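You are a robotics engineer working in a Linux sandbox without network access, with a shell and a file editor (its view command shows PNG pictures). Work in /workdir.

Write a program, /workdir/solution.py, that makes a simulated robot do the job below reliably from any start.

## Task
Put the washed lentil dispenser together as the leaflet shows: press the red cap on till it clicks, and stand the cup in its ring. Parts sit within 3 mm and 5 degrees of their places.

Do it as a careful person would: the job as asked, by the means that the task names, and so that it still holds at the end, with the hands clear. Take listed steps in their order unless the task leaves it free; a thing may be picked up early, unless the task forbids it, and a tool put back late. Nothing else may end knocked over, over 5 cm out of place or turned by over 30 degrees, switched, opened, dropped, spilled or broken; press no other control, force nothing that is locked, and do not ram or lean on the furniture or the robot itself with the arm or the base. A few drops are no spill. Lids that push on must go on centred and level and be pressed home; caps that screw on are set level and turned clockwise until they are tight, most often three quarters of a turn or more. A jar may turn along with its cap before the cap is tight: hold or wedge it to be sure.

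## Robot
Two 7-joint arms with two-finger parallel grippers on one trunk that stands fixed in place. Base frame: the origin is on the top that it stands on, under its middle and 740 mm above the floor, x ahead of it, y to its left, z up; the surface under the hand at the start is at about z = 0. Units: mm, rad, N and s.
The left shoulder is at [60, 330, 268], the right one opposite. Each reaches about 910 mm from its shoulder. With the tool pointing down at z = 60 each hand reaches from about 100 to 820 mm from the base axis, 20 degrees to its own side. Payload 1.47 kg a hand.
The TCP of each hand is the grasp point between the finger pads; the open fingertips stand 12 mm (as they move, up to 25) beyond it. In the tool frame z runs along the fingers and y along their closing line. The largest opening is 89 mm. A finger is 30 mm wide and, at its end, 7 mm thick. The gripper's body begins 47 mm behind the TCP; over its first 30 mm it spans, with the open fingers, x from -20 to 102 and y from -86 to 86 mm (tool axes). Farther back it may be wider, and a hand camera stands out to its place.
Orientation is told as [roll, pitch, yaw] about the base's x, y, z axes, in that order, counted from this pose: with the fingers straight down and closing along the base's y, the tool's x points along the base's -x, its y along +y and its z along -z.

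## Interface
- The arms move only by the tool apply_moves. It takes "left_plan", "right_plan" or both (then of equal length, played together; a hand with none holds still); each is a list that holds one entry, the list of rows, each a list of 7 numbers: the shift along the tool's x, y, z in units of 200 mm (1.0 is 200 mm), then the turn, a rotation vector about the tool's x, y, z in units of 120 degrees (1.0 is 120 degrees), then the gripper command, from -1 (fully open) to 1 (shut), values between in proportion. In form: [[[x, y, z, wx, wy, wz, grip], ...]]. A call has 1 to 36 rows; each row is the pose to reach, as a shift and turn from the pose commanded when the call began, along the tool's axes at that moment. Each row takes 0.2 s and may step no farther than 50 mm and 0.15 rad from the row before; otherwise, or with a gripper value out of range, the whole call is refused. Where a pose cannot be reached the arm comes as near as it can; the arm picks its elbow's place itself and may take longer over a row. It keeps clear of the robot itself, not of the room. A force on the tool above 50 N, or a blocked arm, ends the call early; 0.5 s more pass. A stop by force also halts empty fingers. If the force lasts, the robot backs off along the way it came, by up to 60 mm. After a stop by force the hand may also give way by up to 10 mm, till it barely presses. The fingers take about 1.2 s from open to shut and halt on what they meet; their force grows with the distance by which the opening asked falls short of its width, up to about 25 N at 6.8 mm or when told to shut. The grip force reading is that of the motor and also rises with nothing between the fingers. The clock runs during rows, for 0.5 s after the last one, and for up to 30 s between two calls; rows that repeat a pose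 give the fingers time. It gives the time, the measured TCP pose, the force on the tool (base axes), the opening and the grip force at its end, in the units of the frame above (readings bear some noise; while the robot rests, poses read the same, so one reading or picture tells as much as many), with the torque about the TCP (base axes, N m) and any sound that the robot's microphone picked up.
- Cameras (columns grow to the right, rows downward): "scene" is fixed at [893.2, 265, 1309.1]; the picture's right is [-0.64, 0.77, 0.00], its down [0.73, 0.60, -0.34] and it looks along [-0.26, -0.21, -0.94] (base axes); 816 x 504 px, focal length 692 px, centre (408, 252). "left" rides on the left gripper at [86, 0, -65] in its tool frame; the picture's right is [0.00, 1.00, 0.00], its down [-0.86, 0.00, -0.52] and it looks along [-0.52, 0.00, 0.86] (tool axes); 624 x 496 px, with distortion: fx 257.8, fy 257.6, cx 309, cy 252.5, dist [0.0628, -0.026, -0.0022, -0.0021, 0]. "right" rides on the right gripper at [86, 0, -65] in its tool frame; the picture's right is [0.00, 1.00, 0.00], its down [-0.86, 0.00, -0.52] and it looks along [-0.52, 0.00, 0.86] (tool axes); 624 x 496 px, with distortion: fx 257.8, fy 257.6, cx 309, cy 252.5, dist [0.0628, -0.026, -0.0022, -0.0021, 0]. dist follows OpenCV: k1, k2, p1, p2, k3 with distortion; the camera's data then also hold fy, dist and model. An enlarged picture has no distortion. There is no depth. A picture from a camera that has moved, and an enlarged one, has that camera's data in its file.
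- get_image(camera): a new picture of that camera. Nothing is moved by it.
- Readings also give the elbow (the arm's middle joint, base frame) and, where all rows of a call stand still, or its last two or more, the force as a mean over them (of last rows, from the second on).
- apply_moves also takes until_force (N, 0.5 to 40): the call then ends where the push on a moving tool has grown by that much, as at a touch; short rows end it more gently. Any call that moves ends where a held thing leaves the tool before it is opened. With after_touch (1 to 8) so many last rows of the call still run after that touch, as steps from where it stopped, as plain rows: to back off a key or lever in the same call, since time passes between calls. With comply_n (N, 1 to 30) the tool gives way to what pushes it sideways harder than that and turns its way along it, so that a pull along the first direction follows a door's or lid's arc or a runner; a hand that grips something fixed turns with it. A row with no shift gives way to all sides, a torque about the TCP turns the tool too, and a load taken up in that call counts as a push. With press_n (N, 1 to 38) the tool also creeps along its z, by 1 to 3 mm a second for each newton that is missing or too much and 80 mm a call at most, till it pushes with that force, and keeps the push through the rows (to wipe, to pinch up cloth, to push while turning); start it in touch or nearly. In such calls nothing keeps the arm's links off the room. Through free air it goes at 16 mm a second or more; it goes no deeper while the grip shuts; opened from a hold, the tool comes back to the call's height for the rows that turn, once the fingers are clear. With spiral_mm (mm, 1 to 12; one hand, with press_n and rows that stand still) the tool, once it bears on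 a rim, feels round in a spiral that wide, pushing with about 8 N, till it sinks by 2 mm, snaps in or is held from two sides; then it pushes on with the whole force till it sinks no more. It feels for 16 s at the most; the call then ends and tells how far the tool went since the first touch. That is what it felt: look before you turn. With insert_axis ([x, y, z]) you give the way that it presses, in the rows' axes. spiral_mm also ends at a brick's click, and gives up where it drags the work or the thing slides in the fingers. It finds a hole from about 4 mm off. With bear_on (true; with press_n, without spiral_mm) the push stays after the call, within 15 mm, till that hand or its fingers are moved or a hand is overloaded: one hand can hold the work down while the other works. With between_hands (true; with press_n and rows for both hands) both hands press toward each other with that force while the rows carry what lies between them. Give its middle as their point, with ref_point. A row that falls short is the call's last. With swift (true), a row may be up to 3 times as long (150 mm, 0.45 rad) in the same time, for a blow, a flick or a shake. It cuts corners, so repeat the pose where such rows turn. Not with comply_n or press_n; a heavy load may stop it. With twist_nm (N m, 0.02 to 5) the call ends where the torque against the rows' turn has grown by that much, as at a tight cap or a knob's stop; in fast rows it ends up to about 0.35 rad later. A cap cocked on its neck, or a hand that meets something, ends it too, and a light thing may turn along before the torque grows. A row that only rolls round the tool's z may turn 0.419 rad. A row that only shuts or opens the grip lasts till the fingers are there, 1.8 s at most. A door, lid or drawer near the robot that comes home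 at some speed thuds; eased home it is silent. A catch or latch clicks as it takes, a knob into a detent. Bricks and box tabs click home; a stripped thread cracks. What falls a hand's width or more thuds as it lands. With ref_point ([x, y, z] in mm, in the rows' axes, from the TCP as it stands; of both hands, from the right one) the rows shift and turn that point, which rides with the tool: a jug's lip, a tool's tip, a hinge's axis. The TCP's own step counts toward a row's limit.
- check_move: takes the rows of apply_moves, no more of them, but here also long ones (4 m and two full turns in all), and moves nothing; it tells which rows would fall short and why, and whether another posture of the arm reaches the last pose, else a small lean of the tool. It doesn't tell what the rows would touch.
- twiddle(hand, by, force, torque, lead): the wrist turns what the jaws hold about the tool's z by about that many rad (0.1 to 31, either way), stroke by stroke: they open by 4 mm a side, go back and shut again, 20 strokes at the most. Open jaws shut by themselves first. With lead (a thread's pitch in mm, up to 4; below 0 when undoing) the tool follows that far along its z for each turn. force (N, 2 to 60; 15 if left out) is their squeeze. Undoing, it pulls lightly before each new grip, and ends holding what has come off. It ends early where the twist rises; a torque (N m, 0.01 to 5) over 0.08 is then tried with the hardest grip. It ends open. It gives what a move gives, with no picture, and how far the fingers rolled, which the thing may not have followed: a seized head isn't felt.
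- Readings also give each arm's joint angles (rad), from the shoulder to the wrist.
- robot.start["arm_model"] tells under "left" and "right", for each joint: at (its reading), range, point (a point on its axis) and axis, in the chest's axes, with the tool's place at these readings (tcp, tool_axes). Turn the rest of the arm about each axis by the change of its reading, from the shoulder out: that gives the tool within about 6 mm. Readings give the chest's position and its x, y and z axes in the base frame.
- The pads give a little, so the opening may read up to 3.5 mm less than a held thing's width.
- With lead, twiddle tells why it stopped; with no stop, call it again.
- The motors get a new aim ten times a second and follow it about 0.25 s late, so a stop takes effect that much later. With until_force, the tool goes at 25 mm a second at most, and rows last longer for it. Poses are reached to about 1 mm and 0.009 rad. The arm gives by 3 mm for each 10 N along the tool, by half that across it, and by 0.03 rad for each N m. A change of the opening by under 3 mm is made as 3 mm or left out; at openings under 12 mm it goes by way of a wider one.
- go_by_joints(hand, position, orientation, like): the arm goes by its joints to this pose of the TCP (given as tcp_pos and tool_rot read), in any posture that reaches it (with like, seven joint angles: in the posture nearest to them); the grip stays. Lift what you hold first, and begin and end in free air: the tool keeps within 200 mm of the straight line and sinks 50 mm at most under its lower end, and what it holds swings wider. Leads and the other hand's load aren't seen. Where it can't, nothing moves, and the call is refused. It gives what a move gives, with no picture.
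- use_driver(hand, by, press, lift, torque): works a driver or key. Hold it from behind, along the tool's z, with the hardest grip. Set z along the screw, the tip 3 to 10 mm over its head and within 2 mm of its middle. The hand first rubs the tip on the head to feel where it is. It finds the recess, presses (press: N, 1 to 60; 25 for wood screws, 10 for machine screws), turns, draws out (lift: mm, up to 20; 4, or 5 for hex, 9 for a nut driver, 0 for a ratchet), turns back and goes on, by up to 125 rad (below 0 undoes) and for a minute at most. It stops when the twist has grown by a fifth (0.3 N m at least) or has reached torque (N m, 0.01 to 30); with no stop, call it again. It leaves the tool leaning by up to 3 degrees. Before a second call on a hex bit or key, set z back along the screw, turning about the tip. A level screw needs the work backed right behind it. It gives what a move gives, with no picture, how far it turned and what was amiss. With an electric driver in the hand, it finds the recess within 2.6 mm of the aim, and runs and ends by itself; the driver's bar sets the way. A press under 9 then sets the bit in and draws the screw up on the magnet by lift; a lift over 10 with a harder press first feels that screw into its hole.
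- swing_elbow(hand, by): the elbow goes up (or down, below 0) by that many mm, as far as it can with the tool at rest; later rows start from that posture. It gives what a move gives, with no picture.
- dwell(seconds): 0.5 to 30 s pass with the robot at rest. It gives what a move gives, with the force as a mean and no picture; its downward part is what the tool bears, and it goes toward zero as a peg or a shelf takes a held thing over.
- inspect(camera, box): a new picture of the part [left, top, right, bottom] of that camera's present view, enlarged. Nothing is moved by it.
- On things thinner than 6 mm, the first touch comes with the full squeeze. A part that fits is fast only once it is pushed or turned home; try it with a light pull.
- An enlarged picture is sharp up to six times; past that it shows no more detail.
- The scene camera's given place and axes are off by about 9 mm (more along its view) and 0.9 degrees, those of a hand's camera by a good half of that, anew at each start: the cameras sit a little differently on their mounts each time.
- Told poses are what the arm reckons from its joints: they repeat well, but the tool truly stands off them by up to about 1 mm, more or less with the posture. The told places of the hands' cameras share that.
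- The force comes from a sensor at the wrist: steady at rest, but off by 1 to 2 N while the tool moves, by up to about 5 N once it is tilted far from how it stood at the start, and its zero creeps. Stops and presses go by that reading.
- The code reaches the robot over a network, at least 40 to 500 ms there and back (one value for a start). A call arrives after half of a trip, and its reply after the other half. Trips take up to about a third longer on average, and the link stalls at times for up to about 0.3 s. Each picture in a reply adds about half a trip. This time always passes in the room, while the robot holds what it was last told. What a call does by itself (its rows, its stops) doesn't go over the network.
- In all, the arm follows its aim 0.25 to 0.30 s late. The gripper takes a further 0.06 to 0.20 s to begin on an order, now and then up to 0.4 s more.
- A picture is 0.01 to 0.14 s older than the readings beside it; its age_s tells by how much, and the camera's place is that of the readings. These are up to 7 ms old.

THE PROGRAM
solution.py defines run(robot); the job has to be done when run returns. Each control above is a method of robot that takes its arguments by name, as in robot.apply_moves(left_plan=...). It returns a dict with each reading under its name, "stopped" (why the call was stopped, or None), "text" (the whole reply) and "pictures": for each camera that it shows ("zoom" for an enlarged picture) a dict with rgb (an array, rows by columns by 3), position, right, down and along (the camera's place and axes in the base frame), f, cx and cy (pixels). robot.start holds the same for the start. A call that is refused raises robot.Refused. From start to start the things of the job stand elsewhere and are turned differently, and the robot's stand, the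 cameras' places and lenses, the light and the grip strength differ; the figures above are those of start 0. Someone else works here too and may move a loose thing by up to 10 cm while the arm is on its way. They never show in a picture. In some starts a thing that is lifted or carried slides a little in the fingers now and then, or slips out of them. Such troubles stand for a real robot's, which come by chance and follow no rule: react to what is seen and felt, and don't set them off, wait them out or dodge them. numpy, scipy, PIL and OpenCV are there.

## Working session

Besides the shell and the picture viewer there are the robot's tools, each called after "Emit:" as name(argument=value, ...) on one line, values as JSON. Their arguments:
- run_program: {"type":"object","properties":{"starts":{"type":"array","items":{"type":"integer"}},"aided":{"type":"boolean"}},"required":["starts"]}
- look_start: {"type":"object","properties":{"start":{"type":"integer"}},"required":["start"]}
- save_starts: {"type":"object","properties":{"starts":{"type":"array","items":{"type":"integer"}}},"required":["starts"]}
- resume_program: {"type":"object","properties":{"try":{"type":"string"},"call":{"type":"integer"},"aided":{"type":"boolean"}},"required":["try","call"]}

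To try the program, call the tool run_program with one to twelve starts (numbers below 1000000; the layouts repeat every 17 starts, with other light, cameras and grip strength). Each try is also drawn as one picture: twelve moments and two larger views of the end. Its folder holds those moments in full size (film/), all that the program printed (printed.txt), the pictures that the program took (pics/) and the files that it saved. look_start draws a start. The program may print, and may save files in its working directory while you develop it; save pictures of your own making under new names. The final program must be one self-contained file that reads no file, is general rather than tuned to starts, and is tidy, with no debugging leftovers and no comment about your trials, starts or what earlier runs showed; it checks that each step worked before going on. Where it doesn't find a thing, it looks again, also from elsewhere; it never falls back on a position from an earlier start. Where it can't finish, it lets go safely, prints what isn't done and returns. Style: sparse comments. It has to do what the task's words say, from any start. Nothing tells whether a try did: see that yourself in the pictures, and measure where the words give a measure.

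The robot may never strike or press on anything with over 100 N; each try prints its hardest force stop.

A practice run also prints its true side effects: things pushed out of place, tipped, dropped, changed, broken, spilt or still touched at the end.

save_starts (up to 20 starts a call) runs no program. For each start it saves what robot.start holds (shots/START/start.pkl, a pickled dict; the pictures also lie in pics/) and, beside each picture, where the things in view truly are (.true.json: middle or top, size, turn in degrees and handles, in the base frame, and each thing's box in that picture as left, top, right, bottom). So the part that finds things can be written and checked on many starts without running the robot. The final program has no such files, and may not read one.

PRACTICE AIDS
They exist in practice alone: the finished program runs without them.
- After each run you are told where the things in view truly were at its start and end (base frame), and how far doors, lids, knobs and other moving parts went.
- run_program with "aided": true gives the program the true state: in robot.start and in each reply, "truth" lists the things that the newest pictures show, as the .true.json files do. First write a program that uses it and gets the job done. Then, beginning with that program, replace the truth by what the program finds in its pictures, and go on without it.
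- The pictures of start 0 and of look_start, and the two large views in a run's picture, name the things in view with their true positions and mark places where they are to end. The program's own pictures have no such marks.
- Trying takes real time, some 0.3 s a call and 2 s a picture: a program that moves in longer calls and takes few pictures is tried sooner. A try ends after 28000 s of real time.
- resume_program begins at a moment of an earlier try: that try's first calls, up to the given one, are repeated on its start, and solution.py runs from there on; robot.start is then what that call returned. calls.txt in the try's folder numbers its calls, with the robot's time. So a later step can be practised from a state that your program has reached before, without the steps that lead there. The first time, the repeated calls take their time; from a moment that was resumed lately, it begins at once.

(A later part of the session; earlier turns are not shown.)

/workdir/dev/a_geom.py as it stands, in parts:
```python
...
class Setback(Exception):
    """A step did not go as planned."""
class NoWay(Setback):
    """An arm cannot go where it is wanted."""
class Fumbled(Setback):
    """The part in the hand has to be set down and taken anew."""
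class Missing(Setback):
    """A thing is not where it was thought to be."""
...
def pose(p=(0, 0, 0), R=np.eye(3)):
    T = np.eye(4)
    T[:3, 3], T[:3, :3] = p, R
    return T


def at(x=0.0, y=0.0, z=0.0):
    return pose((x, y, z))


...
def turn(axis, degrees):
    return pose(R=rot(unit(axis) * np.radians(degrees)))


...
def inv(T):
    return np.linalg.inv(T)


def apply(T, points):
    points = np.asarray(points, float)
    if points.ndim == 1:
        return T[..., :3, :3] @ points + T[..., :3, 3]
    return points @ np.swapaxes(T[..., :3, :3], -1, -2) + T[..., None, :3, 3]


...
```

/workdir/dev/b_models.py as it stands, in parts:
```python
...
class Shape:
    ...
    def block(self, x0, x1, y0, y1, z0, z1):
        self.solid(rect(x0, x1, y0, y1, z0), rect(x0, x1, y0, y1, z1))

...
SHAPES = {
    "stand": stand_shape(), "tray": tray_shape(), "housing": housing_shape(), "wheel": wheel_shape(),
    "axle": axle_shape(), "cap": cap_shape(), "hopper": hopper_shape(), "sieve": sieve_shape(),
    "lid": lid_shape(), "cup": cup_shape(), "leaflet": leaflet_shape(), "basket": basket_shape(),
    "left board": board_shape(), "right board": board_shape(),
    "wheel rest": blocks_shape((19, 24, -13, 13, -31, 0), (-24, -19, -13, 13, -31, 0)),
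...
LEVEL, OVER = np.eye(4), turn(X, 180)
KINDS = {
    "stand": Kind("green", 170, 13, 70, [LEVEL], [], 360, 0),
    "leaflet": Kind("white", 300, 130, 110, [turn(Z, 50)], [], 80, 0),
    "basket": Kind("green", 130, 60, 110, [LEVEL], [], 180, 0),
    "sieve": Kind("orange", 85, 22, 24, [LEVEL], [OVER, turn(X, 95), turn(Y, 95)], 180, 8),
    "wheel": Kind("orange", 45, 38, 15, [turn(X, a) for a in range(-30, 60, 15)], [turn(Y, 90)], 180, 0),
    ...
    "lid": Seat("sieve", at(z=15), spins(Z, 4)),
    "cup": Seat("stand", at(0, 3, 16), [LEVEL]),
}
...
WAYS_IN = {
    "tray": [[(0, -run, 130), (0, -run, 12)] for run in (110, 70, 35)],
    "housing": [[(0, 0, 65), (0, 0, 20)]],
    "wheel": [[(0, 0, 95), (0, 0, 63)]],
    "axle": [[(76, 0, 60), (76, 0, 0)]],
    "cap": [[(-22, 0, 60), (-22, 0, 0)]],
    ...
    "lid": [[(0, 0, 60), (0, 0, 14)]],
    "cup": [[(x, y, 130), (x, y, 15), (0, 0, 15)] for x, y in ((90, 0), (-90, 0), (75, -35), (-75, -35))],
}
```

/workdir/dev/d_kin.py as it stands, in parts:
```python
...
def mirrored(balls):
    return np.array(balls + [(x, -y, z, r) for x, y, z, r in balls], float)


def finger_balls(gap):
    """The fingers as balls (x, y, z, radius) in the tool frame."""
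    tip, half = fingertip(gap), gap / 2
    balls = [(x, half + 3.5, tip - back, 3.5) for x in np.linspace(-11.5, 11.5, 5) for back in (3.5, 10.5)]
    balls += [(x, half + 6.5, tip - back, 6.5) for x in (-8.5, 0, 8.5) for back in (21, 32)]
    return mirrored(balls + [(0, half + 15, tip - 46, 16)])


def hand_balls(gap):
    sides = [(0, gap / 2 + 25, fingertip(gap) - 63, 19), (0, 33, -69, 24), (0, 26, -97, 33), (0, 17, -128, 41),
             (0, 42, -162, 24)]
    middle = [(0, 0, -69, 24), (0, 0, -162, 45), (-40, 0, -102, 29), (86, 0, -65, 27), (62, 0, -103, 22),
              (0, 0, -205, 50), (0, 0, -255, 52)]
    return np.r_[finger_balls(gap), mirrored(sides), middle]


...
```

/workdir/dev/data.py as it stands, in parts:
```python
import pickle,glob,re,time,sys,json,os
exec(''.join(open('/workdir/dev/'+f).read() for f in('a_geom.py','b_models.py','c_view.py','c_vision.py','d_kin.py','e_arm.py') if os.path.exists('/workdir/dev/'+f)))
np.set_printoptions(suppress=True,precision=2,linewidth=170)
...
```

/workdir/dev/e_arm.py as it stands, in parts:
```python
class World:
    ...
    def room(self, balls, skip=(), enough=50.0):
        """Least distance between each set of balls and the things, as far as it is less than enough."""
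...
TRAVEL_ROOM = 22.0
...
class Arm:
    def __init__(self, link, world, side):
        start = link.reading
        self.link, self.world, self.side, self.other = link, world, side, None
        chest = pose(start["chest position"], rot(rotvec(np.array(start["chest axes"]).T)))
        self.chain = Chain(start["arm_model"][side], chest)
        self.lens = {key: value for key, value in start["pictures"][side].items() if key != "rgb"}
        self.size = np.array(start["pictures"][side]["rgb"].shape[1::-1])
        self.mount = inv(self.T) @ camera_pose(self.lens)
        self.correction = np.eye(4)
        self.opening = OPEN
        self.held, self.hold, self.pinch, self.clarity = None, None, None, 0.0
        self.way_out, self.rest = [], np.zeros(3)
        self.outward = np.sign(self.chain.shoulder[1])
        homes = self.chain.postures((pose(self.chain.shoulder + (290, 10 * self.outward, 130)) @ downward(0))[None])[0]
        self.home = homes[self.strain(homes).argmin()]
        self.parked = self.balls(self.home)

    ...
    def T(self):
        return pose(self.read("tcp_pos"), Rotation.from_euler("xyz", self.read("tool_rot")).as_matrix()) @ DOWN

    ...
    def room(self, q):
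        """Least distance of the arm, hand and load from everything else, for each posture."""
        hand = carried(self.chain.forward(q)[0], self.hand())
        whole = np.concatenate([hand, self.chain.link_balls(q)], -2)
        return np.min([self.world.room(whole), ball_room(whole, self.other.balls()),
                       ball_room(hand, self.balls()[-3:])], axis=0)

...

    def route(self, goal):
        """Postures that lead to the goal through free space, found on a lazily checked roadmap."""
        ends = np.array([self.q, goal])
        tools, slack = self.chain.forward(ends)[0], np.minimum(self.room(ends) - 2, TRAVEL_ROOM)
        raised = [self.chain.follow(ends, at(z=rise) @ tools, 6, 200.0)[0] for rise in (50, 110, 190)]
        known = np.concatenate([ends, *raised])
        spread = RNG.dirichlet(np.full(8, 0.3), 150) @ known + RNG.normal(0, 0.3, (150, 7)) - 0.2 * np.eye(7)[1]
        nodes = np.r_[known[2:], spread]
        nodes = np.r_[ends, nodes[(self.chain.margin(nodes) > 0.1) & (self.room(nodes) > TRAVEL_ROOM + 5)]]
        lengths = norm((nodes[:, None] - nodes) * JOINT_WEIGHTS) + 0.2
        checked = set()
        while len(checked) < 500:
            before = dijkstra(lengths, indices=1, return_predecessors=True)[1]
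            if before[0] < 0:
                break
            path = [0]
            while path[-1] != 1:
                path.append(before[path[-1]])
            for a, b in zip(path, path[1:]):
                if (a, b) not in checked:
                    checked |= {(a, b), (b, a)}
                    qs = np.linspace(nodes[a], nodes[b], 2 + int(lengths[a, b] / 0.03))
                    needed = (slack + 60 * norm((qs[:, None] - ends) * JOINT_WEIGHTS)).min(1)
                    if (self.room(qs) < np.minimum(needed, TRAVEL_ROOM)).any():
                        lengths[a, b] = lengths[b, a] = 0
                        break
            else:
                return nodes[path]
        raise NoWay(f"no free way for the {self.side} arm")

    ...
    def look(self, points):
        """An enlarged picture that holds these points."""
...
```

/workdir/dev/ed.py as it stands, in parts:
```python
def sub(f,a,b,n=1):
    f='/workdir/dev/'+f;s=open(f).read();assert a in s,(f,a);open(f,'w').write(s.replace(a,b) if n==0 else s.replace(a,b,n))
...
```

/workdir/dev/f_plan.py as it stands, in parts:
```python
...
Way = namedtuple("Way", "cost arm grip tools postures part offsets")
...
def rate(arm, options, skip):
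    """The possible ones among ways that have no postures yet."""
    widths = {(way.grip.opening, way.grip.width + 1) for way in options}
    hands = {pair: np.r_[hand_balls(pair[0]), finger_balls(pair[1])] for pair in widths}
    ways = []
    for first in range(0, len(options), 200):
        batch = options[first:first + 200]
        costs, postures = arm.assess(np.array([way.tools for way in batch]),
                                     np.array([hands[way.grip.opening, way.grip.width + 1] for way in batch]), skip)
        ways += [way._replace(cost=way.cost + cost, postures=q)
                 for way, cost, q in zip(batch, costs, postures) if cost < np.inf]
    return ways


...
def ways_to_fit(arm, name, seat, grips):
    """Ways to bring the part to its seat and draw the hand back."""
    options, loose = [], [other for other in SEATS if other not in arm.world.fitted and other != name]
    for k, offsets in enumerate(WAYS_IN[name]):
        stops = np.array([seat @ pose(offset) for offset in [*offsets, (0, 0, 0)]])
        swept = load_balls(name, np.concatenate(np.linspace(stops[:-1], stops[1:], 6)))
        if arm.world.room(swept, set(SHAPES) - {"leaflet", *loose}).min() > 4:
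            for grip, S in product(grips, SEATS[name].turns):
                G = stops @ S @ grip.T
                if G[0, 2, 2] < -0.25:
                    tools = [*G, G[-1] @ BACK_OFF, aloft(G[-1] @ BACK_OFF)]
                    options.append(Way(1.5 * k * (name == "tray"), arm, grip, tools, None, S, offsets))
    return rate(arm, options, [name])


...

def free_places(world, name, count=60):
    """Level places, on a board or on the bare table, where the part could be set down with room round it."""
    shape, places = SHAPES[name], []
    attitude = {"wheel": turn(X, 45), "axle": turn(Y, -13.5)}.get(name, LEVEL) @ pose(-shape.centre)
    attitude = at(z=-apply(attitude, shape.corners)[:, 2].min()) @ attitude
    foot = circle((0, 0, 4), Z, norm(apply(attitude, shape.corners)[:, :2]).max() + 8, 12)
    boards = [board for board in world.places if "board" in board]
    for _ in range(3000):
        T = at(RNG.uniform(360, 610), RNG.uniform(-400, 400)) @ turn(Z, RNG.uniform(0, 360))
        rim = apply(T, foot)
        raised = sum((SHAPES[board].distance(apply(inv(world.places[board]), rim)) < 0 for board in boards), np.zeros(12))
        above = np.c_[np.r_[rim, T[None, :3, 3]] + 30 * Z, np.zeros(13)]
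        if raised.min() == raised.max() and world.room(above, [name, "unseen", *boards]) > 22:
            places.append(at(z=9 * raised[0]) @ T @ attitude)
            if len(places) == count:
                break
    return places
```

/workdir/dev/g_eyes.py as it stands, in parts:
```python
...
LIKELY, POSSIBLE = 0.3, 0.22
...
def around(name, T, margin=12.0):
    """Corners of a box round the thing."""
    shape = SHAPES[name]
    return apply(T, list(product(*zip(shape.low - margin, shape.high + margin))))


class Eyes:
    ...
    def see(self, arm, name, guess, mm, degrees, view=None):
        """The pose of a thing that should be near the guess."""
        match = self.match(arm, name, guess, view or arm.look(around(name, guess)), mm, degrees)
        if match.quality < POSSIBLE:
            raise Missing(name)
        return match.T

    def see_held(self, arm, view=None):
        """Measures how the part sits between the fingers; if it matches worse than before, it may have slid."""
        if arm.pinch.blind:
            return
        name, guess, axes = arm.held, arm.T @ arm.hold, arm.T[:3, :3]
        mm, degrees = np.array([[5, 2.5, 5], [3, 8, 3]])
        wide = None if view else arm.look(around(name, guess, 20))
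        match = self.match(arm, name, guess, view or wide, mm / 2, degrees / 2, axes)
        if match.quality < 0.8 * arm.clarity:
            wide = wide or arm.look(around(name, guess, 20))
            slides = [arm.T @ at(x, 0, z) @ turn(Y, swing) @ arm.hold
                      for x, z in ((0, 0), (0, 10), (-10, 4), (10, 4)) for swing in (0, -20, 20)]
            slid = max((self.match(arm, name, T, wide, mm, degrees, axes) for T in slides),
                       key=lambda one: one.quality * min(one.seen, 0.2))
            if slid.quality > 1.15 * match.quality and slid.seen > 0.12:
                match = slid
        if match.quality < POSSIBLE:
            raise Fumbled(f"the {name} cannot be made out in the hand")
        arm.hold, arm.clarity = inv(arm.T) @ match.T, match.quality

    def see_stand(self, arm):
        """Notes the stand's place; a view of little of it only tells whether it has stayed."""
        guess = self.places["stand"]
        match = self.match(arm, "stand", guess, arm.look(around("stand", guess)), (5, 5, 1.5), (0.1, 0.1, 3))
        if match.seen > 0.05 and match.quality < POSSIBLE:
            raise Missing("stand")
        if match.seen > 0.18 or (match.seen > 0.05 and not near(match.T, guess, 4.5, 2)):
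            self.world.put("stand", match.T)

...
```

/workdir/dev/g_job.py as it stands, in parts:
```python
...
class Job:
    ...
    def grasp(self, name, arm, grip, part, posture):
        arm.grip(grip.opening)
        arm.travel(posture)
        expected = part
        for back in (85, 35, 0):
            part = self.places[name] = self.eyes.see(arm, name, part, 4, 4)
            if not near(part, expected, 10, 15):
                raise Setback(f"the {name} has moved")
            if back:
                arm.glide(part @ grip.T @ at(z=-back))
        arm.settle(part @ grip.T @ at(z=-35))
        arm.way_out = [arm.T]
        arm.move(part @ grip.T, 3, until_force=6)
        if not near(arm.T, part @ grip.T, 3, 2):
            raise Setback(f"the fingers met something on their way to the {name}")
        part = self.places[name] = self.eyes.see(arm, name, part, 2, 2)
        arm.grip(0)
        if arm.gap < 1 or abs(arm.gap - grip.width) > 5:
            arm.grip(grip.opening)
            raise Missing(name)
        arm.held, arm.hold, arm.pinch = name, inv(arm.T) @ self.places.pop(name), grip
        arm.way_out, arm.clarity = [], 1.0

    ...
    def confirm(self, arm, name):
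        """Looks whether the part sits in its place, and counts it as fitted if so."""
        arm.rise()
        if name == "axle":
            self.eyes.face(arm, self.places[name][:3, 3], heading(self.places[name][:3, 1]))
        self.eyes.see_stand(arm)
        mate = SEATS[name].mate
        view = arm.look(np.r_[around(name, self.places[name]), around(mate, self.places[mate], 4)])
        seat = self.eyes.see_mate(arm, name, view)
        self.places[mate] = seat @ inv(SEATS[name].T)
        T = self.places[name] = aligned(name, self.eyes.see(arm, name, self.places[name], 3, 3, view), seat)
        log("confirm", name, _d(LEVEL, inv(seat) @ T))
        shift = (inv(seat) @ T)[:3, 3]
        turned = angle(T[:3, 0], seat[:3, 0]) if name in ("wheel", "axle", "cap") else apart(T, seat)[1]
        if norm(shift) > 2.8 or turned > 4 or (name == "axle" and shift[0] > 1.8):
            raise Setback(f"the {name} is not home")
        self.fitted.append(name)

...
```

```bash
cd /workdir/dev; for s in 17 21 22 23 24 27; do echo "=== $s"; grep -E "PRINT|STATE|PLAN" /workdir/runs/036_start$s/log.txt | cut -c1-150 | head -60 | grep -vE "STATE" | tail -22; done
```

```text
=== 17
64 PLAN tray right cost 1.7 grip [  0.  -50.2  36.1] z [ 0.  0. -1.] lean 0 DOWN None
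113 PRINT Setback: the tray is not home.
159 PLAN housing right cost 0.7 grip [ 0.   0.  77.9] z [ 0.  0. -1.] lean 1 DOWN None
211 PLAN wheel left cost 0.7 grip [ 0.   0.  36.5] z [ 0.  0. -1.] lean 8 DOWN None
256 PLAN axle left cost 1.9 grip [24.2 -4.4 16.5] z [-0.2  0.3 -1. ] lean 10 DOWN None
312 PLAN cap left cost 4.7 grip [-17.5   0.   22.7] z [ 0.  0. -1.] lean 0 DOWN None
384 PLAN hopper right cost 1.1 grip [ 0.  40.6 92.5] z [ 0.  0. -1.] lean 11 DOWN None
441 PLAN sieve right cost 1.1 grip [39.6  0.  34.8] z [ 0.  0. -1.] lean 1 DOWN None
484 PLAN lid right cost 0.7 grip [ 0.   0.  37.9] z [ 0.  0. -1.] lean 1 DOWN None
534 PLAN cup left cost 2.0 grip [  0.  -76.3  58.8] z [ 0.   0.4 -0.9] lean 25 DOWN None
653 PRINT Setback: the cup does not go in.
679 PLAN cup left cost 1.9 grip [  0.  -67.8  52.5] z [ 0.   0.5 -0.9] lean 30 DOWN None
744 PRINT The dispenser is put together.
=== 21
689 PLAN hopper right cost 0.8 grip [ 0.  40.6 92.5] z [ 0.  0. -1.] lean 10 DOWN None
689 PRINT Setback: no free way for the left arm.
689 PLAN hopper right cost 0.8 grip [ 0.  40.6 92.5] z [ 0.  0. -1.] lean 10 DOWN None
741 PLAN sieve right cost 1.1 grip [ 0.  39.6 34.8] z [ 0.  0. -1.] lean 1 DOWN None
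790 PLAN lid right cost 0.7 grip [ 0.   0.  37.9] z [ 0.  0. -1.] lean 1 DOWN None
833 PLAN cup left cost 0.7 grip [  0.  -60.   54.6] z [ 0.  0. -1.] lean 1 DOWN [ 436.1 -185.5    0. ]
868 PLAN cup right cost 0.7 grip [  0.  -60.   54.6] z [ 0.  0. -1.] lean 0 DOWN [ 499.7 -324.     9. ]
901 PLAN cup right cost 0.7 grip [  0.  -60.   54.6] z [ 0.  0. -1.] lean 0 DOWN [ 551.5 -348.5    9. ]
932 PLAN cup right cost 0.7 grip [  0.  -60.   54.6] z [ 0.  0. -1.] lean 0 DOWN [ 547.9 -389.     9. ]
950 PRINT Setback: the right hand fell short: stopped in row 2 (right hand): the held thing left the tool; the commanded pose is now the measured one.
960 PLAN cup right cost 0.7 grip [  0.  -60.   54.6] z [ 0.  0. -1.] lean 1 DOWN [ 459.9 -315.3    9. ]
990 PLAN cup right cost 0.7 grip [  0.  -60.   54.6] z [ 0.  0. -1.] lean 0 DOWN [ 458.7 -303.8    9. ]
1008 PRINT Setback: the right hand fell short: stopped in row 5 (right hand): the held thing left the tool; the commanded pose is now the measured one
1017 PLAN cup right cost 0.7 grip [  0.  -60.   54.6] z [ 0.  0. -1.] lean 1 DOWN [404.5 -10.8   0. ]
1048 PLAN cup right cost 0.7 grip [  0.  -60.   54.6] z [ 0.  0. -1.] lean 0 DOWN [ 490.3 -375.6    9. ]
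1078 PLAN cup right cost 0.7 grip [  0.  -60.   54.6] z [ 0.  0. -1.] lean 0 DOWN [ 397.5 -109.5    0. ]
1108 PLAN cup right cost 0.7 grip [  0.  -60.   54.6] z [ 0.  0. -1.] lean 0 DOWN [ 566.5 -393.8    9. ]
1133 PRINT Setback: the right hand fell short: stopped in row 4 (right hand): the held thing left the tool; the commanded pose is now the measured one
1144 PLAN cup right cost 0.7 grip [  0.  -60.   54.6] z [ 0.  0. -1.] lean 0 DOWN [386.7  -3.8   0. ]
1166 PRINT Setback: the right arm was stopped: stopped (right hand): the held thing left the tool; the commanded pose is now the measured one.
1197 PRINT Setback: the cup lies so that no grip takes it to its seat.
1198 PRINT Not fitted: cup.
=== 22
71 PLAN tray right cost 1.5 grip [  0.  -57.2  36.1] z [ 0.  0. -1.] lean 1 DOWN None
127 PLAN housing left cost 0.7 grip [ 0.   0.  77.9] z [ 0.  0. -1.] lean 2 DOWN None
175 PLAN wheel left cost 0.7 grip [ 0.   0.  36.5] z [ 0.  0. -1.] lean 8 DOWN None
213 PLAN axle left cost 2.0 grip [24.2 -4.4 16.5] z [-0.2  0.3 -1. ] lean 11 DOWN None
284 PLAN cap left cost 3.2 grip [-9.  0. 19.] z [ 0.  0. -1.] lean 2 DOWN [ 530.9 -216.7   19.9]
316 PLAN cap right cost 2.5 grip [-20.   0.  18.] z [ 0.  0. -1.] lean 0 DOWN None
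391 PLAN hopper right cost 1.0 grip [40.6  3.2 92.1] z [ 0.  -0.3 -1. ] lean 10 DOWN None
437 PLAN sieve right cost 1.2 grip [ 0.  39.6 34.8] z [ 0.  0. -1.] lean 10 DOWN None
485 PLAN lid right cost 0.9 grip [ 0.   0.  37.9] z [ 0.  0. -1.] lean 0 DOWN None
527 PLAN cup left cost 2.4 grip [  0.  -67.8  52.5] z [ 0.   0.5 -0.9] lean 30 DOWN [ 496.3 -318.9    9. ]
561 PLAN cup right cost 0.7 grip [  0.  -60.   54.6] z [ 0.  0. -1.] lean 0 DOWN [ 461.3 -298.     9. ]
594 PLAN cup right cost 0.7 grip [  0.  -60.   54.6] z [ 0.  0. -1.] lean 0 DOWN [ 568.2 -298.2    9. ]
623 PLAN cup right cost 0.7 grip [  0.  -60.   54.6] z [ 0.  0. -1.] lean 0 DOWN [ 464.1 -356.3    9. ]
652 PLAN cup right cost 0.8 grip [  0.  -60.   54.6] z [ 0.  0. -1.] lean 0 DOWN [ 598.8 -361.7    9. ]
682 PLAN cup right cost 0.8 grip [  0.  -60.   54.6] z [ 0.  0. -1.] lean 0 DOWN [ 524.4 -294.4    9. ]
711 PLAN cup right cost 0.7 grip [  0.  -60.   54.6] z [ 0.  0. -1.] lean 0 DOWN [ 625.1 -213.1    9. ]
740 PLAN cup right cost 0.7 grip [  0.  -60.   54.6] z [ 0.  0. -1.] lean 0 DOWN [ 590.  -256.9    9. ]
769 PLAN cup right cost 0.7 grip [  0.  -60.   54.6] z [ 0.  0. -1.] lean 0 DOWN [ 467.4 -341.4    9. ]
799 PLAN cup right cost 0.7 grip [  0.  -60.   54.6] z [ 0.  0. -1.] lean 0 DOWN [ 552.2 -194.9    9. ]
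828 PLAN cup right cost 0.7 grip [  0.  -60.   54.6] z [ 0.  0. -1.] lean 1 DOWN [ 450.1 -303.3    9. ]
858 PLAN cup right cost 0.7 grip [  0.  -60.   54.6] z [ 0.  0. -1.] lean 0 DOWN [ 459.  -341.2    9. ]
888 PRINT Not fitted: cup.
=== 23
212 PLAN axle left cost 3.2 grip [14.6  0.  20. ] z [ 0.2  0.  -1. ] lean 12 DOWN [494.   71.1  18. ]
243 PLAN axle left cost 1.4 grip [17.   0.  16.1] z [ 0.  0. -1.] lean 14 DOWN None
303 PLAN cap left cost 2.8 grip [-9.  0. 19.] z [ 0.  0. -1.] lean 2 DOWN [381.2 196.7  19.9]
334 PLAN cap left cost 2.7 grip [-20.   0.  18.] z [ 0.  0. -1.] lean 0 DOWN None
407 PLAN hopper right cost 0.8 grip [ 0.  40.6 92.5] z [ 0.  0. -1.] lean 0 DOWN None
460 PLAN sieve right cost 1.2 grip [ 0.  39.6 34.8] z [ 0.  0. -1.] lean 0 DOWN None
504 PLAN lid right cost 1.1 grip [-0.8  2.8 37.7] z [ 0.  -0.2 -1. ] lean 4 DOWN None
553 PLAN cup left cost 3.4 grip [-0.5  0.9 48.6] z [ 0.  -0.1 -1. ] lean 4 DOWN [ 456.6 -234.6    9. ]
564 PRINT Setback: the cup is not where it should be.
585 PLAN cup left cost 3.5 grip [  0.  -74.7  59.4] z [ 0.   0.3 -0.9] lean 20 DOWN [ 498.5 -341.3    9. ]
624 PLAN cup right cost 1.9 grip [  0.  -76.3  58.8] z [ 0.   0.4 -0.9] lean 25 DOWN None
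721 PRINT Setback: the cup is not home.
768 PRINT Setback: the cup is not home.
880 PRINT Setback: the cup does not go in.
889 PRINT Setback: the right hand fell short: stopped in row 3 (right hand): the held thing left the tool; the commanded pose is now the measured one.
921 PRINT Setback: the cup lies so that no grip takes it to its seat.
928 PRINT Setback: the cup lies so that no grip takes it to its seat.
934 PRINT Setback: the cup lies so that no grip takes it to its seat.
940 PRINT Setback: the cup lies so that no grip takes it to its seat.
946 PRINT Setback: the cup lies so that no grip takes it to its seat.
952 PRINT Setback: the cup lies so that no grip takes it to its seat.
953 PRINT Not fitted: cup.
=== 24
62 PLAN tray right cost 3.0 grip [  0.  -53.7  35.8] z [ 0.   0.2 -1. ] lean 9 DOWN None
180 PRINT Setback: the tray does not go in.
183 PRINT Setback: there is no room to set the tray down.
184 PRINT Setback: there is no room to set the tray down.
185 PRINT Setback: there is no room to set the tray down.
186 PRINT Setback: there is no room to set the tray down.
187 PRINT Setback: there is no room to set the tray down.
188 PRINT Setback: there is no room to set the tray down.
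189 PRINT Setback: there is no room to set the tray down.
190 PRINT Setback: there is no room to set the tray down.
191 PRINT Setback: there is no room to set the tray down.
192 PRINT Setback: there is no room to set the tray down.
193 PRINT Setback: there is no room to set the tray down.
194 PRINT Setback: there is no room to set the tray down.
196 PRINT Setback: there is no room to set the tray down.
197 PRINT Not fitted: tray, housing, wheel, axle, cap, hopper, sieve, lid, cup.
=== 27
72 PLAN tray right cost 0.9 grip [  0.  -57.2  36.1] z [ 0.  0. -1.] lean 0 DOWN None
127 PLAN housing left cost 0.7 grip [ 0.   0.  77.9] z [ 0.  0. -1.] lean 0 DOWN None
175 PLAN wheel left cost 0.7 grip [ 0.   0.  36.5] z [ 0.  0. -1.] lean 7 DOWN None
216 PLAN axle left cost 2.1 grip [24.2 -4.4 16.5] z [-0.2  0.3 -1. ] lean 11 DOWN None
272 PLAN cap left cost 4.4 grip [-17.5   0.   22.7] z [ 0.  0. -1.] lean 0 DOWN None
346 PLAN hopper right cost 1.0 grip [40.6  0.  92.5] z [ 0.  0. -1.] lean 8 DOWN None
388 PLAN sieve right cost 1.1 grip [39.6  0.  34.8] z [ 0.  0. -1.] lean 1 DOWN None
432 PLAN lid right cost 0.8 grip [ 0.   0.  37.9] z [ 0.  0. -1.] lean 0 DOWN None
475 PLAN cup left cost 1.3 grip [  0.  -60.   54.6] z [ 0.  0. -1.] lean 13 DOWN [ 556.9 -209.5    9. ]
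509 PLAN cup left cost 1.9 grip [  0.  -76.3  58.8] z [ 0.   0.4 -0.9] lean 25 DOWN None
619 PRINT Setback: the cup does not go in.
644 PLAN cup left cost 2.0 grip [  0.  -76.3  58.8] z [ 0.   0.4 -0.9] lean 25 DOWN None
766 PRINT Setback: the cup does not go in.
791 PLAN cup right cost 1.9 grip [  0.  -76.3  58.8] z [ 0.   0.4 -0.9] lean 25 DOWN None
877 PRINT Setback: the cup is not home.
971 PRINT Setback: the cup does not go in.
1010 PLAN cup right cost 6.3 grip [11.2  6.4 40.8] z [-0.8 -0.4 -0.5] lean 31 DOWN [ 583.9 -347.2    9. ]
1043 PLAN cup right cost 1.7 grip [  0.  -76.3  58.8] z [ 0.   0.4 -0.9] lean 25 DOWN None
1083 PLAN cup right cost 1.7 grip [  0.  -60.   54.6] z [ 0.  0. -1.] lean 0 DOWN [ 554.7 -332.7    9. ]
1122 PLAN cup right cost 1.8 grip [  0.  -76.3  58.8] z [ 0.   0.4 -0.9] lean 25 DOWN None
1231 PRINT Setback: the cup does not go in.
1245 PRINT Not fitted: cup.
```

```bash
cd /workdir/dev; W=170 ./lg 036_start17 534 745 "see cup|blocked|entered|confirm|slides|PRINT" | head -70
```

```text
534 confirm lid -1.7,0.1,1.1|0.3,1,0
542 see cup  q 0.75 seen 0.84 d -1.4,2.6,-1.3|0.7,0.4,0.6 err -1.4,1.2,-1.5 y -5.5/-6 t 0.6/0
545 see cup  q 0.76 seen 0.77 d 0.1,0.5,-0.1|0,0.1,-0.1 err -1.3,1.7,-1.5 y -5.5/-6 t 0.6/0
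548 see cup  q 0.77 seen 0.56 d 0.3,0.2,0.3|-0.1,0.2,-0.2 err -1,1.9,-1.1 y -5.7/-6 t 0.6/0
552 see cup  q 0.75 seen 0.50 d 0.1,0,0.6|0,0.3,-0.4 err -0.9,1.9,-0.6 y -6.1/-6 t 0.9/0
557 see cup held q 0.72 seen 0.17 d -0.8,-1.3,1|0.3,0,0.1 err -0.9,0.9,0 y -6.0/-6 t 1.0/0
557 slides 0.74 0.71 0.12 0.65 0.55 0.18 0.70 0.00 0.17 0.32 0.53 0.09 -> err -0.9,0.9,0 y -6.0/-6 t 1.0/0
561 see cup held q 0.64 seen 0.13 d -0.8,-0.4,0.4|0.1,-0.1,0.3 err -2.5,-0.3,0.3 y 115.1/115 t 0.1/1
566 see cup held q 0.70 seen 0.14 d 0.1,-0.2,0|0,0.1,0.1 err -2.4,-0.5,0.3 y 114.6/115 t 0.3/1
569 see cup held q 0.69 seen 0.13 d 0.9,0.7,0.6|-0.1,0.1,-0.1 err -1.7,-0.4,1.1 y 114.5/115 t 0.4/1
574 see cup held q 0.71 seen 0.15 d 1.2,0.3,0.2|0,0.1,0 err -0.1,0.7,2.1 y 114.6/115 t 0.5/1
579 see cup held q 0.69 seen 0.13 d 0.2,0.1,0.7|0.1,0,0 err -0.5,0.8,1.8 y 114.5/115 t 0.3/1
584 blocked cup [0.4 0.  3.2]
587 see cup held q 0.70 seen 0.15 d -0.7,-0.5,-0.9|0.2,-1,0 err -1.4,0,1.6 y 114.6/115 t 1.0/1
592 see cup held q 0.65 seen 0.13 d 0.4,0.5,1|-0.3,0.7,0.1 err -0.6,0.9,1.8 y 114.7/115 t 1.2/1
597 see cup held q 0.70 seen 0.13 d 0.5,0.3,0.6|-0.3,0.5,0.2 err 0.7,0.4,2.9 y 114.7/115 t 0.7/1
602 blocked cup [ 0.1 -0.2  3.7]
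605 see cup held q 0.67 seen 0.13 d 0.1,0.2,0.1|0.3,0,-0.3 err 0.5,0.8,2.3 y 114.5/115 t 0.4/1
610 blocked cup [ 1.6 -0.6  3.5]
613 see cup held q 0.65 seen 0.13 d -0.2,-0.2,0.2|0,0.1,0.1 err -0.2,0.3,2.5 y 114.6/115 t 0.1/1
618 see cup held q 0.68 seen 0.13 d 0,-0.2,0.3|0.1,0.1,0 err 0.7,0.4,3.2 y 114.5/115 t 0.5/0
623 blocked cup [-1.4 -0.5  4. ]
626 see cup held q 0.68 seen 0.13 d 0,0.6,-0.1|0.1,0.1,0 err 0.7,0.9,2.6 y 115.1/115 t 0.3/1
631 see cup held q 0.65 seen 0.13 d 0,-0.1,0|0.1,-0.2,-0.1 err 0.2,0.5,2.9 y 114.6/115 t 0.2/1
636 blocked cup [ 0.7 -0.   3.9]
639 see cup held q 0.62 seen 0.14 d -1.3,-0.8,-1.5|0,-0.5,0.2 err -1.6,0.6,1.5 y 114.7/115 t 0.5/0
642 see cup held q 0.64 seen 0.12 d 0.6,0,0.8|-0.2,0.5,0 err -0.3,0.8,2.7 y 114.8/115 t 0.6/0
647 see cup held q 0.66 seen 0.13 d 0.5,0.3,0.4|0,0,0.2 err 0.4,0.9,2.4 y 114.9/115 t 0.2/1
652 blocked cup [-0.  -1.4  3.5]
653 PRINT Setback: the cup does not go in.
685 see cup  q 0.75 seen 0.84 d 0.1,-1.2,-0.7|0.1,-0.1,0.1 err -0.8,-0.9,-1.4 y -114.0/-114 t 0.3/0
688 see cup  q 0.76 seen 0.77 d -0.7,0.5,0.6|0.1,0.3,0 err -1.4,-0.4,-0.7 y -114.0/-114 t 0.3/0
691 see cup  q 0.72 seen 0.54 d -0.3,0.3,0.3|-0.1,0.1,0 err -1.7,-0.1,-0.4 y -114.0/-114 t 0.3/0
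697 see cup  q 0.58 seen 0.50 d -0.4,0.5,0|-0.1,0.1,0.4 err -2.2,0.2,-0.3 y -113.5/-114 t 0.3/0
702 see cup held q 0.62 seen 0.32 d 0.3,-1.3,0.2|0.1,0.2,-0.3 err -1.6,-0.3,0.1 y -113.9/-114 t 0.5/0
702 slides 0.64 0.85 0.29 0.62 0.62 0.22 0.58 0.87 0.29 0.40 0.47 0.19 -> err -1.6,-0.3,0.1 y -113.9/-114 t 0.5/0
706 see cup held q 0.69 seen 0.21 d -1.6,-2,0.3|0,-0.1,-0.2 err -2.4,-1.3,0.8 y 114.6/115 t 0.2/0
711 see cup held q 0.64 seen 0.21 d -0.6,-0.4,-0.3|-0.3,-0.1,0.1 err -3.4,-1.3,0.2 y 115.0/115 t 0.4/0
714 see cup held q 0.67 seen 0.21 d 0.1,0.2,0.5|0.2,0.2,0.1 err -3,-0.2,1.2 y 114.7/115 t 0.5/1
719 entered cup [-0.2  0.6  2. ]
726 see cup  q 0.61 seen 0.76 d 0.3,0.2,-0.7|0.2,-0.1,-0.1 err -2.3,-0.6,0.2 y 114.6/115 t 0.6/0
726 confirm cup 0,0.5,1.4|0.3,0.1,-0.1
744 PRINT The dispenser is put together.
```

```bash
cd /workdir/dev; W=170 ./lg 036_start27 509 880 "see cup|blocked|entered|confirm|slides|PRINT" | awk 'NR<14 || (NR>28 && NR<42) || (NR>60 && NR<80)'; W=170 ./lg 036_start23 624 770 "see cup|blocked|entered|confirm|slides|PRINT" | head -44
```

```text
514 see cup  q 0.62 seen 0.85 d 2,0.1,-1.6|0.2,-0.2,0.8 err 0.9,-1.1,-1.3 y -96.6/-97 t 0.2/0
517 see cup  q 0.58 seen 0.81 d -0.8,0,0.5|0,0.5,-0.1 err 0.3,-1.1,-0.6 y -96.7/-97 t 0.3/0
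520 see cup  q 0.60 seen 0.58 d 1.8,-0.2,-0.1|-0.1,-0.6,-0.2 err 1.8,-1.2,-1 y -96.9/-97 t 0.3/0
526 see cup  q 0.66 seen 0.50 d 0,-0.2,0.4|-0.1,0.1,-0.2 err 1.9,-1.3,-0.6 y -97.0/-97 t 0.2/0
531 see cup held q 0.67 seen 0.25 d -2.3,0.1,1|-0.3,0.3,0.8 err -0.5,-1.2,0.6 y -96.2/-97 t 0.4/0
531 slides 0.68 0.58 0.23 0.66 0.67 0.18 0.67 0.43 0.42 0.68 0.68 0.16 -> err -0.5,-1.2,0.6 y -96.2/-97 t 0.4/0
535 see cup held q 0.66 seen 0.17 d -0.8,-1,1.1|0.9,0.4,-0.6 err -0.8,-1.2,1.1 y 18.0/18 t 0.8/0
540 see cup held q 0.62 seen 0.21 d -0.5,0.9,-1.8|-1.7,-0.1,-0.4 err -1.2,0.5,0.7 y 18.5/19 t 1.8/1
543 see cup held q 0.52 seen 0.18 d 0.4,-1.4,0.5|-0.2,0,0.1 err -1.2,-0.6,0.1 y 18.6/19 t 0.2/1
548 see cup held q 0.54 seen 0.18 d 0.5,-1.5,1.5|1.1,0.6,0.3 err -0.4,-3.4,2 y 19.0/19 t 1.4/1
553 see cup held q 0.55 seen 0.18 d 0.1,-1.2,0.9|0.2,-0.1,0.2 err 0.7,-4.5,2 y 18.2/18 t 0.4/1
558 blocked cup [-0.5 -1.3  4.5]
561 see cup held q 0.58 seen 0.20 d 0.3,-0.5,0|0,0,-0.1 err 0.3,-4.7,2.4 y 18.6/19 t 0.4/1
653 see cup  q 0.66 seen 0.82 d -0.1,0.2,0.4|0,-0.1,0.1 err 1.1,-0.8,-0.9 y -86.0/-86 t 0.2/0
656 see cup  q 0.51 seen 0.55 d 0.9,-0.1,-0.3|0.4,0.9,-0.1 err 2.3,-1,-0.8 y -86.2/-86 t 0.7/0
660 see cup  q 0.63 seen 0.46 d 0.5,-0.1,0.8|0.1,-0.8,0.1 err 2.5,-1.2,-0.4 y -86.1/-86 t 0.3/0
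665 see cup held q 0.66 seen 0.30 d -2.3,0.4,1.2|0.9,0,0.6 err -0.4,-0.4,0 y -85.6/-86 t 1.1/0
665 slides 0.67 0.55 0.15 0.66 0.57 0.15 0.66 0.41 0.26 0.65 0.43 0.12 -> err -0.4,-0.4,0 y -85.6/-86 t 1.1/0
670 see cup held q 0.62 seen 0.20 d -1,-0.6,0.8|0.3,-0.9,-0.2 err -1.3,-0.1,0.8 y 18.2/19 t 1.0/1
675 see cup held q 0.60 seen 0.18 d -0.2,0.7,-0.8|-0.8,-0.2,0 err -0.8,0.6,0 y 18.7/19 t 0.5/0
678 see cup held q 0.51 seen 0.18 d 0.1,-2.1,1.2|0.8,0.4,0.6 err -0.9,-1.5,0.7 y 19.3/19 t 1.5/1
683 see cup held q 0.53 seen 0.21 d 0.2,-1.8,1.3|0.2,0.2,0.1 err -0.7,-3.8,1.8 y 18.5/18 t 0.5/1
688 see cup held q 0.50 seen 0.18 d 0.6,-0.6,0.4|-0.1,-0.2,0.1 err 0.6,-4.3,2.8 y 18.7/18 t 0.4/1
693 blocked cup [-0.1 -1.2  4.1]
696 see cup held q 0.52 seen 0.20 d -0.1,0.3,0.6|2.5,0.8,0.1 err 0.8,-5.1,2.5 y 18.3/18 t 3.1/0
701 see cup held q 0.51 seen 0.22 d 0,-0.1,0.9|2.3,0.8,-0.1 err 0.6,-6.4,1.7 y 18.2/18 t 2.4/3
808 see cup  q 0.70 seen 0.50 d 0.5,-0.1,0|-0.2,0.1,0 err 1.3,-0.7,-0.1 y -107.4/-107 t 0.0/0
813 see cup held q 0.62 seen 0.20 d -1.2,-0.1,0.2|0.2,0,0.2 err 0.8,-0.1,0.3 y -107.2/-107 t 0.3/0
813 slides 0.62 0.62 0.18 0.44 0.55 0.16 0.60 0.54 0.20 0.39 0.47 0.19 -> err 0.8,-0.1,0.3 y -107.2/-107 t 0.3/0
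818 see cup held q 0.64 seen 0.20 d -0.1,0.7,-0.3|0.3,0.3,-0.1 err -0.3,1.4,0.2 y 18.8/19 t 0.7/0
823 see cup held q 0.60 seen 0.20 d 0.5,-0.1,0.2|-0.1,-0.2,0 err -0.1,2.2,0.8 y 18.4/18 t 0.1/0
826 see cup held q 0.63 seen 0.22 d 0.3,-0.8,0|-1.2,0.1,0 err -0.1,1.7,1.2 y 19.0/19 t 0.7/1
831 see cup held q 0.63 seen 0.20 d 0,-0.8,0|-0.6,0,0 err -0.3,1.4,1.5 y 18.4/18 t 0.4/1
836 blocked cup [ 0.4 -0.7  2.8]
839 see cup held q 0.63 seen 0.19 d -0.4,-0.3,0|-0.2,0.3,0 err 0.1,0.4,1.7 y 18.4/19 t 0.5/2
844 see cup held q 0.62 seen 0.19 d -0.2,0.2,0.3|0.1,0,-0.4 err 0.4,0.6,1.1 y 18.1/19 t 0.4/2
849 blocked cup [ 1.5 -0.1  2.5]
852 see cup held q 0.63 seen 0.20 d 0.3,0,0|0,0.3,0 err 0.7,1.4,1 y 18.1/19 t 0.5/2
857 blocked cup [ 1.7 -0.5  2.9]
860 see cup held q 0.59 seen 0.20 d -0.5,0.6,0.1|0.9,0.4,0.2 err -0.1,1.5,0.8 y 18.6/19 t 0.6/1
865 see cup held q 0.63 seen 0.20 d 0.3,-0.2,-0.3|-0.3,-0.1,0.1 err 0,1.4,1.5 y 18.6/19 t 0.2/1
870 entered cup [-0.2  0.4  2.3]
877 see cup  q 0.65 seen 0.70 d -0.4,0.7,-0.4|0.8,0.3,-1.4 err -0.1,0.7,0.1 y 16.9/17 t 1.1/0
877 confirm cup -0.2,1.6,2.5|0.8,-0.2,-1.6
877 confirm SETBACK the cup is not home
631 see cup  q 0.80 seen 0.84 d 1.5,-1,-0.6|-0.4,0.1,0.8 err 1.2,-1.3,-1.1 y -134.3/-134 t 0.4/0
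634 see cup  q 0.76 seen 0.86 d 0.1,0,0.3|0,0.1,0.1 err 1.3,-1.3,-0.8 y -134.2/-134 t 0.4/0
637 see cup  q 0.72 seen 0.57 d 0.6,-0.4,0.1|0,0.1,0.1 err 2,-1.8,-0.7 y -134.2/-134 t 0.4/0
643 see cup  q 0.75 seen 0.46 d 0.2,-0.1,0.3|-0.1,0.3,0.2 err 2.3,-1.9,-0.4 y -133.9/-134 t 0.6/0
648 see cup held q 0.58 seen 0.20 d -1.2,0.7,-0.1|0.2,0,0.1 err 1.5,-1.9,0.1 y -133.9/-134 t 0.5/0
648 slides 0.68 0.52 0.32 0.54 0.49 0.15 0.59 0.41 0.20 0.65 0.58 0.19 -> err -0.8,0.4,0.9 y -133.9/-134 t 2.8/0
652 see cup held q 0.66 seen 0.20 d 0.5,-0.2,-1.4|2.4,2.1,0 err 0.1,-1.6,0.1 y -137.2/-137 t 3.2/3
657 see cup held q 0.70 seen 0.19 d 0.3,-0.9,-0.3|0.1,0,-0.2 err 0.6,-1.4,0 y -137.7/-138 t 0.3/1
660 see cup held q 0.61 seen 0.21 d 0.1,0.1,0.1|-0.5,-0.2,0.2 err 0.6,-1.3,0.4 y -137.5/-138 t 0.8/1
665 see cup held q 0.66 seen 0.19 d -0.7,0.8,0.1|1.5,1.4,0 err 0.4,-1.4,1.7 y -137.6/-138 t 1.9/0
670 see cup held q 0.65 seen 0.18 d -0.2,0.1,0|0,0.2,0.1 err 0.7,-1.5,1.1 y -137.5/-138 t 0.4/2
675 blocked cup [-0.5 -0.6  3.1]
678 see cup held q 0.68 seen 0.19 d -0.5,-0.1,0.1|0,0.2,0 err 0.1,-1.8,1.2 y -137.6/-138 t 0.4/2
683 see cup held q 0.66 seen 0.20 d 0.2,0.3,0.1|-0.3,-0.3,0 err 0.2,-1.3,1.2 y -137.5/-138 t 0.8/3
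688 see cup held q 0.65 seen 0.19 d 0.2,0,0.1|0.2,0.2,0.1 err 0.5,-1.5,1.7 y -137.5/-138 t 0.8/2
693 blocked cup [-0.3  0.2  3.1]
696 see cup held q 0.68 seen 0.19 d -0.1,-0.4,0|-0.4,-0.2,-0.2 err 0.6,-1.5,1.5 y -138.2/-138 t 0.3/2
701 see cup held q 0.63 seen 0.19 d 0.6,-0.3,0.1|-1.1,-0.7,0.2 err 0.8,-0.9,0.3 y -137.4/-138 t 1.6/2
706 see cup held q 0.65 seen 0.20 d 0,-0.3,-0.1|-0.2,0.2,0.1 err 0.1,-1.4,0.6 y -137.3/-138 t 0.6/1
711 entered cup [0.8 0.  2.5]
721 see cup  q 0.63 seen 0.55 d -1.6,0.8,0.9|1.9,2.2,0.4 err -0.6,-0.7,2.8 y -137.5/-138 t 2.4/0
721 confirm cup 1.3,0,3.8|-2.6,-0.1,0
721 confirm SETBACK the cup is not home
721 PRINT Setback: the cup is not home.
725 see cup  q 0.74 seen 0.78 d 1.2,-0.8,-1.8|-1.6,-1.8,-0.7 err 0,-0.6,-0.1 y -138.2/-138 t 0.2/0
728 see cup  q 0.77 seen 0.84 d 0.6,-0.6,-0.2|0,-0.1,-0.1 err 0.6,-1.1,-0.3 y -138.3/-138 t 0.2/0
731 see cup  q 0.72 seen 0.62 d -0.6,0.8,0.1|0.1,0.4,0.2 err 0.1,-0.4,0 y -138.1/-138 t 0.4/0
737 see cup  q 0.51 seen 0.46 d -0.4,0,0.2|0.2,0.1,-0.1 err -0.2,-0.4,0.3 y -138.2/-138 t 0.5/0
741 see cup held q 0.60 seen 0.21 d 0.4,-0.6,0.7|-0.1,-0.2,0.2 err 0.8,-1.4,1.1 y -138.1/-138 t 0.4/0
742 slides 0.74 0.00 0.22 0.55 0.54 0.21 0.67 0.00 0.32 0.37 0.45 0.16 -> err 0.2,-0.6,1.5 y -138.1/-138 t 0.9/0
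747 see cup held q 0.59 seen 0.21 d -0.2,-0.7,-1.5|1,1.4,0 err 0,-1,0.8 y -137.6/-138 t 1.8/1
748 slides 0.63 0.72 0.22 0.61 0.50 0.26 0.63 0.65 0.20 0.37 0.31 0.21 -> err 0,-1,0.8 y -137.6/-138 t 1.8/1
753 see cup held q 0.65 seen 0.21 d 0.2,0,0|-0.3,0,-0.2 err 1.1,-1.3,-0.1 y -137.8/-138 t 0.7/1
758 entered cup [ 0.2 -0.7  2.2]
768 see cup  q 0.63 seen 0.58 d -1,-0.3,0.1|0.1,-0.7,-0.3 err -0.7,-1.1,0.2 y -138.0/-139 t 0.9/0
768 confirm cup 1,0.6,3|0.6,0.3,-0.6
768 confirm SETBACK the cup is not home
768 PRINT Setback: the cup is not home.
```

```bash
cd /workdir/runs; cat 035_*/log.txt 036_*/log.txt | grep -E "^[0-9]+ see [a-z]+  q" | awk '{n=$3; q=$5; s=$7; a[n]=a[n]" "q} END{for(n in a) print n, a[n]}' | python3 -c "
import sys,numpy as np
for l in sys.stdin:
    p=l.split();v=np.sort(np.array(p[1:],float));print(p[0],len(v),v[:8],np.median(v))
"; cat 036_*/log.txt | grep -E "move .* 1 \{\}" | awk '{print $NF=="" ? $(NF-1):$NF}' | sort -n | uniq -c | sort -k2 -n | head -20 | tr '\n' ';'
```

```text
sieve 57 [0.   0.   0.   0.   0.   0.1  0.12 0.12] 0.72
stand 329 [0.   0.   0.22 0.25 0.26 0.26 0.27 0.27] 0.54
cap 38 [0.65 0.67 0.67 0.68 0.69 0.69 0.69 0.7 ] 0.775
hopper 50 [0.37 0.41 0.44 0.45 0.45 0.45 0.45 0.45] 0.525
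wheel 30 [0.45 0.46 0.49 0.57 0.58 0.59 0.62 0.63] 0.66
lid 29 [0.54 0.54 0.55 0.56 0.57 0.57 0.58 0.58] 0.63
axle 43 [0.5  0.52 0.56 0.58 0.58 0.58 0.58 0.59] 0.65
cup 159 [0.09 0.51 0.51 0.52 0.54 0.57 0.57 0.57] 0.67
housing 168 [0.18 0.23 0.23 0.23 0.24 0.25 0.25 0.26] 0.725
tray 75 [0.06 0.39 0.41 0.41 0.42 0.43 0.44 0.45] 0.54
      6 0.0;      4 2.7;      2 2.8;      4 2.9;     32 4.8;      2 5.1;      3 5.2;      1 8.7;      3 8.8;      1 9.0;      1 16.3;      1 16.4;      1 16.6;      7 16.8;      1 17.9;      1 18.1;      1 20.4;      2 20.7;      7 20.8;      3 21.6;
```

```bash
cd /workdir/dev; cat > /tmp/e1.py <<'EOF'
from ed import *
sub('b_models.py','at(0, 3, 16)','at(0, 3, 18)')
sub('b_models.py','for run in (110, 70, 35)]','for run in (110, 95)]')
sub('b_models.py','[[(x, y, 130), (x, y, 15), (0, 0, 15)]','[[(x, y, 130), (x, y, 14), (0, 0, 14)]')
# planner: corner, larger body
sub('f_plan.py','''        stops = np.array([seat @ pose(offset) for offset in [*offsets, (0, 0, 0)]])''',
'''        stops = np.array([seat @ pose(offset) for offset in dict.fromkeys([*offsets, (*offsets[-1][:2], 0), (0, 0, 0)])])''')
sub('f_plan.py','''    for k, offsets in enumerate(WAYS_IN[name]):''','''    for offsets in WAYS_IN[name]:''')
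sub('f_plan.py','Way(1.5 * k * (name == "tray"), arm','Way(0, arm')
sub('f_plan.py','np.r_[hand_balls(pair[0]), finger_balls(pair[1])]','np.r_[hand_balls(pair[0], 3), finger_balls(pair[1])]')
sub('d_kin.py','def hand_balls(gap):','def hand_balls(gap, margin=0):')
sub('d_kin.py','return np.r_[finger_balls(gap), mirrored(sides), middle]','return np.r_[finger_balls(gap), np.r_[mirrored(sides), middle] + (0, 0, 0, margin)]')
block('f_plan.py','def free_places','    foot =','''def free_places(world, name, count, attitude=None):
    """Level places, on a board or on the bare table, where the part could be set down with room round it."""
    shape, places = SHAPES[name], []
    if attitude is None:
        attitude = {"wheel": turn(X, 45), "axle": turn(Y, -13.5)}.get(name, LEVEL)
    attitude = pose(R=attitude[:3, :3]) @ pose(-shape.centre)
    attitude = at(z=-apply(attitude, shape.corners)[:, 2].min()) @ attitude
''')
# route margins
sub('e_arm.py','''    def route(self, goal):
        """Postures that lead to the goal through free space, found on a lazily checked roadmap."""''','''    def route(self, goal, margin=TRAVEL_ROOM):
        """Postures that lead to the goal through free space, found on a lazily checked roadmap."""''')
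sub('e_arm.py','np.minimum(self.room(ends) - 2, TRAVEL_ROOM)','np.minimum(self.room(ends) - 2, margin)')
sub('e_arm.py','(self.room(nodes) > TRAVEL_ROOM + 5)','(self.room(nodes) > margin + 5)')
sub('e_arm.py','np.minimum(needed, TRAVEL_ROOM)','np.minimum(needed, margin)')
sub('e_arm.py','''        raise NoWay(f"no free way for the {self.side} arm")''','''        if margin > 12:
            return self.route(goal, margin - 4)
        raise NoWay(f"no free way for the {self.side} arm")''')
sub('e_arm.py','self.held, self.hold, self.pinch, self.clarity = None, None, None, 0.0','self.held, self.pinch, self.hold, self.settled_hold, self.clarity = None, None, None, None, 0.0')
# eyes
sub('g_eyes.py','''        if match.quality < POSSIBLE:
            raise Missing(name)
        return match.T
''','''        if match.quality < 0.7 * KINDS[name].sure:
            raise Missing(name)
        return match.T
''')
block('g_eyes.py','    def see_held','    def see_stand','''    def see_held(self, arm, view=None):
        """Measures how the part sits between the fingers; if it matches worse than before, it may have slid."""
        if arm.gap < 1:
            raise Setback(f"the {arm.held} has slipped out")
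        if arm.pinch.blind:
            return
        name, guess, axes = arm.held, arm.T @ arm.settled_hold, arm.T[:3, :3]
        mm, degrees = np.array([[5, 2.5, 5], [3, 8, 3]])
        wide = None if view else arm.look(around(name, guess, 20))
        match = self.match(arm, name, guess, view or wide, 0.35 * mm, 0.35 * degrees, axes)
        slid = None
        if match.quality < 0.8 * arm.clarity:
            wide = wide or arm.look(around(name, guess, 20))
            slides = [arm.T @ at(x, 0, z) @ turn(Y, swing) @ arm.settled_hold
                      for x, z in ((0, 0), (0, 10), (-10, 4), (10, 4)) for swing in (0, -20, 20)]
            slid = max((self.match(arm, name, T, wide, mm, degrees, axes) for T in slides),
                       key=lambda one: one.quality * min(one.seen, 0.2))
            if slid.quality > 1.2 * match.quality and slid.seen > 0.12:
                match = slid
        if match.quality < POSSIBLE:
            raise Fumbled(f"the {name} cannot be made out in the hand")
        arm.hold, arm.clarity = inv(arm.T) @ match.T, match.quality
        if match is slid or not view:
            arm.settled_hold = arm.hold

''')
# job
sub('g_job.py','''        arm.way_out, arm.clarity = [], 1.0''','''        arm.way_out, arm.settled_hold, arm.clarity = [], arm.hold, 1.0''')
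sub('g_job.py','self.eyes.see(arm, name, self.places[name], 3, 3, view)','self.eyes.see(arm, name, self.places[name], (3, 3, 1.2), 3, view)')
EOF
python /tmp/e1.py 2>&1 || (cp /tmp/e1.py ./_e.py; python _e.py; rm _e.py); grep -n "free_places" *.py | grep -v "^t_"
```

```text
Traceback (most recent call last):
  File "/tmp/e1.py", line 1, in <module>
    from ed import *
ModuleNotFoundError: No module named 'ed'
f_plan.py:101:def free_places(world, name, count, attitude=None):
g_job.py:44:            spots = free_places(self.world, name, 8)
g_job.py:131:            way = cheapest(ways_to_take(arm, arm.held, free_places(self.world, arm.held, 12), [arm.grip_now]))
```

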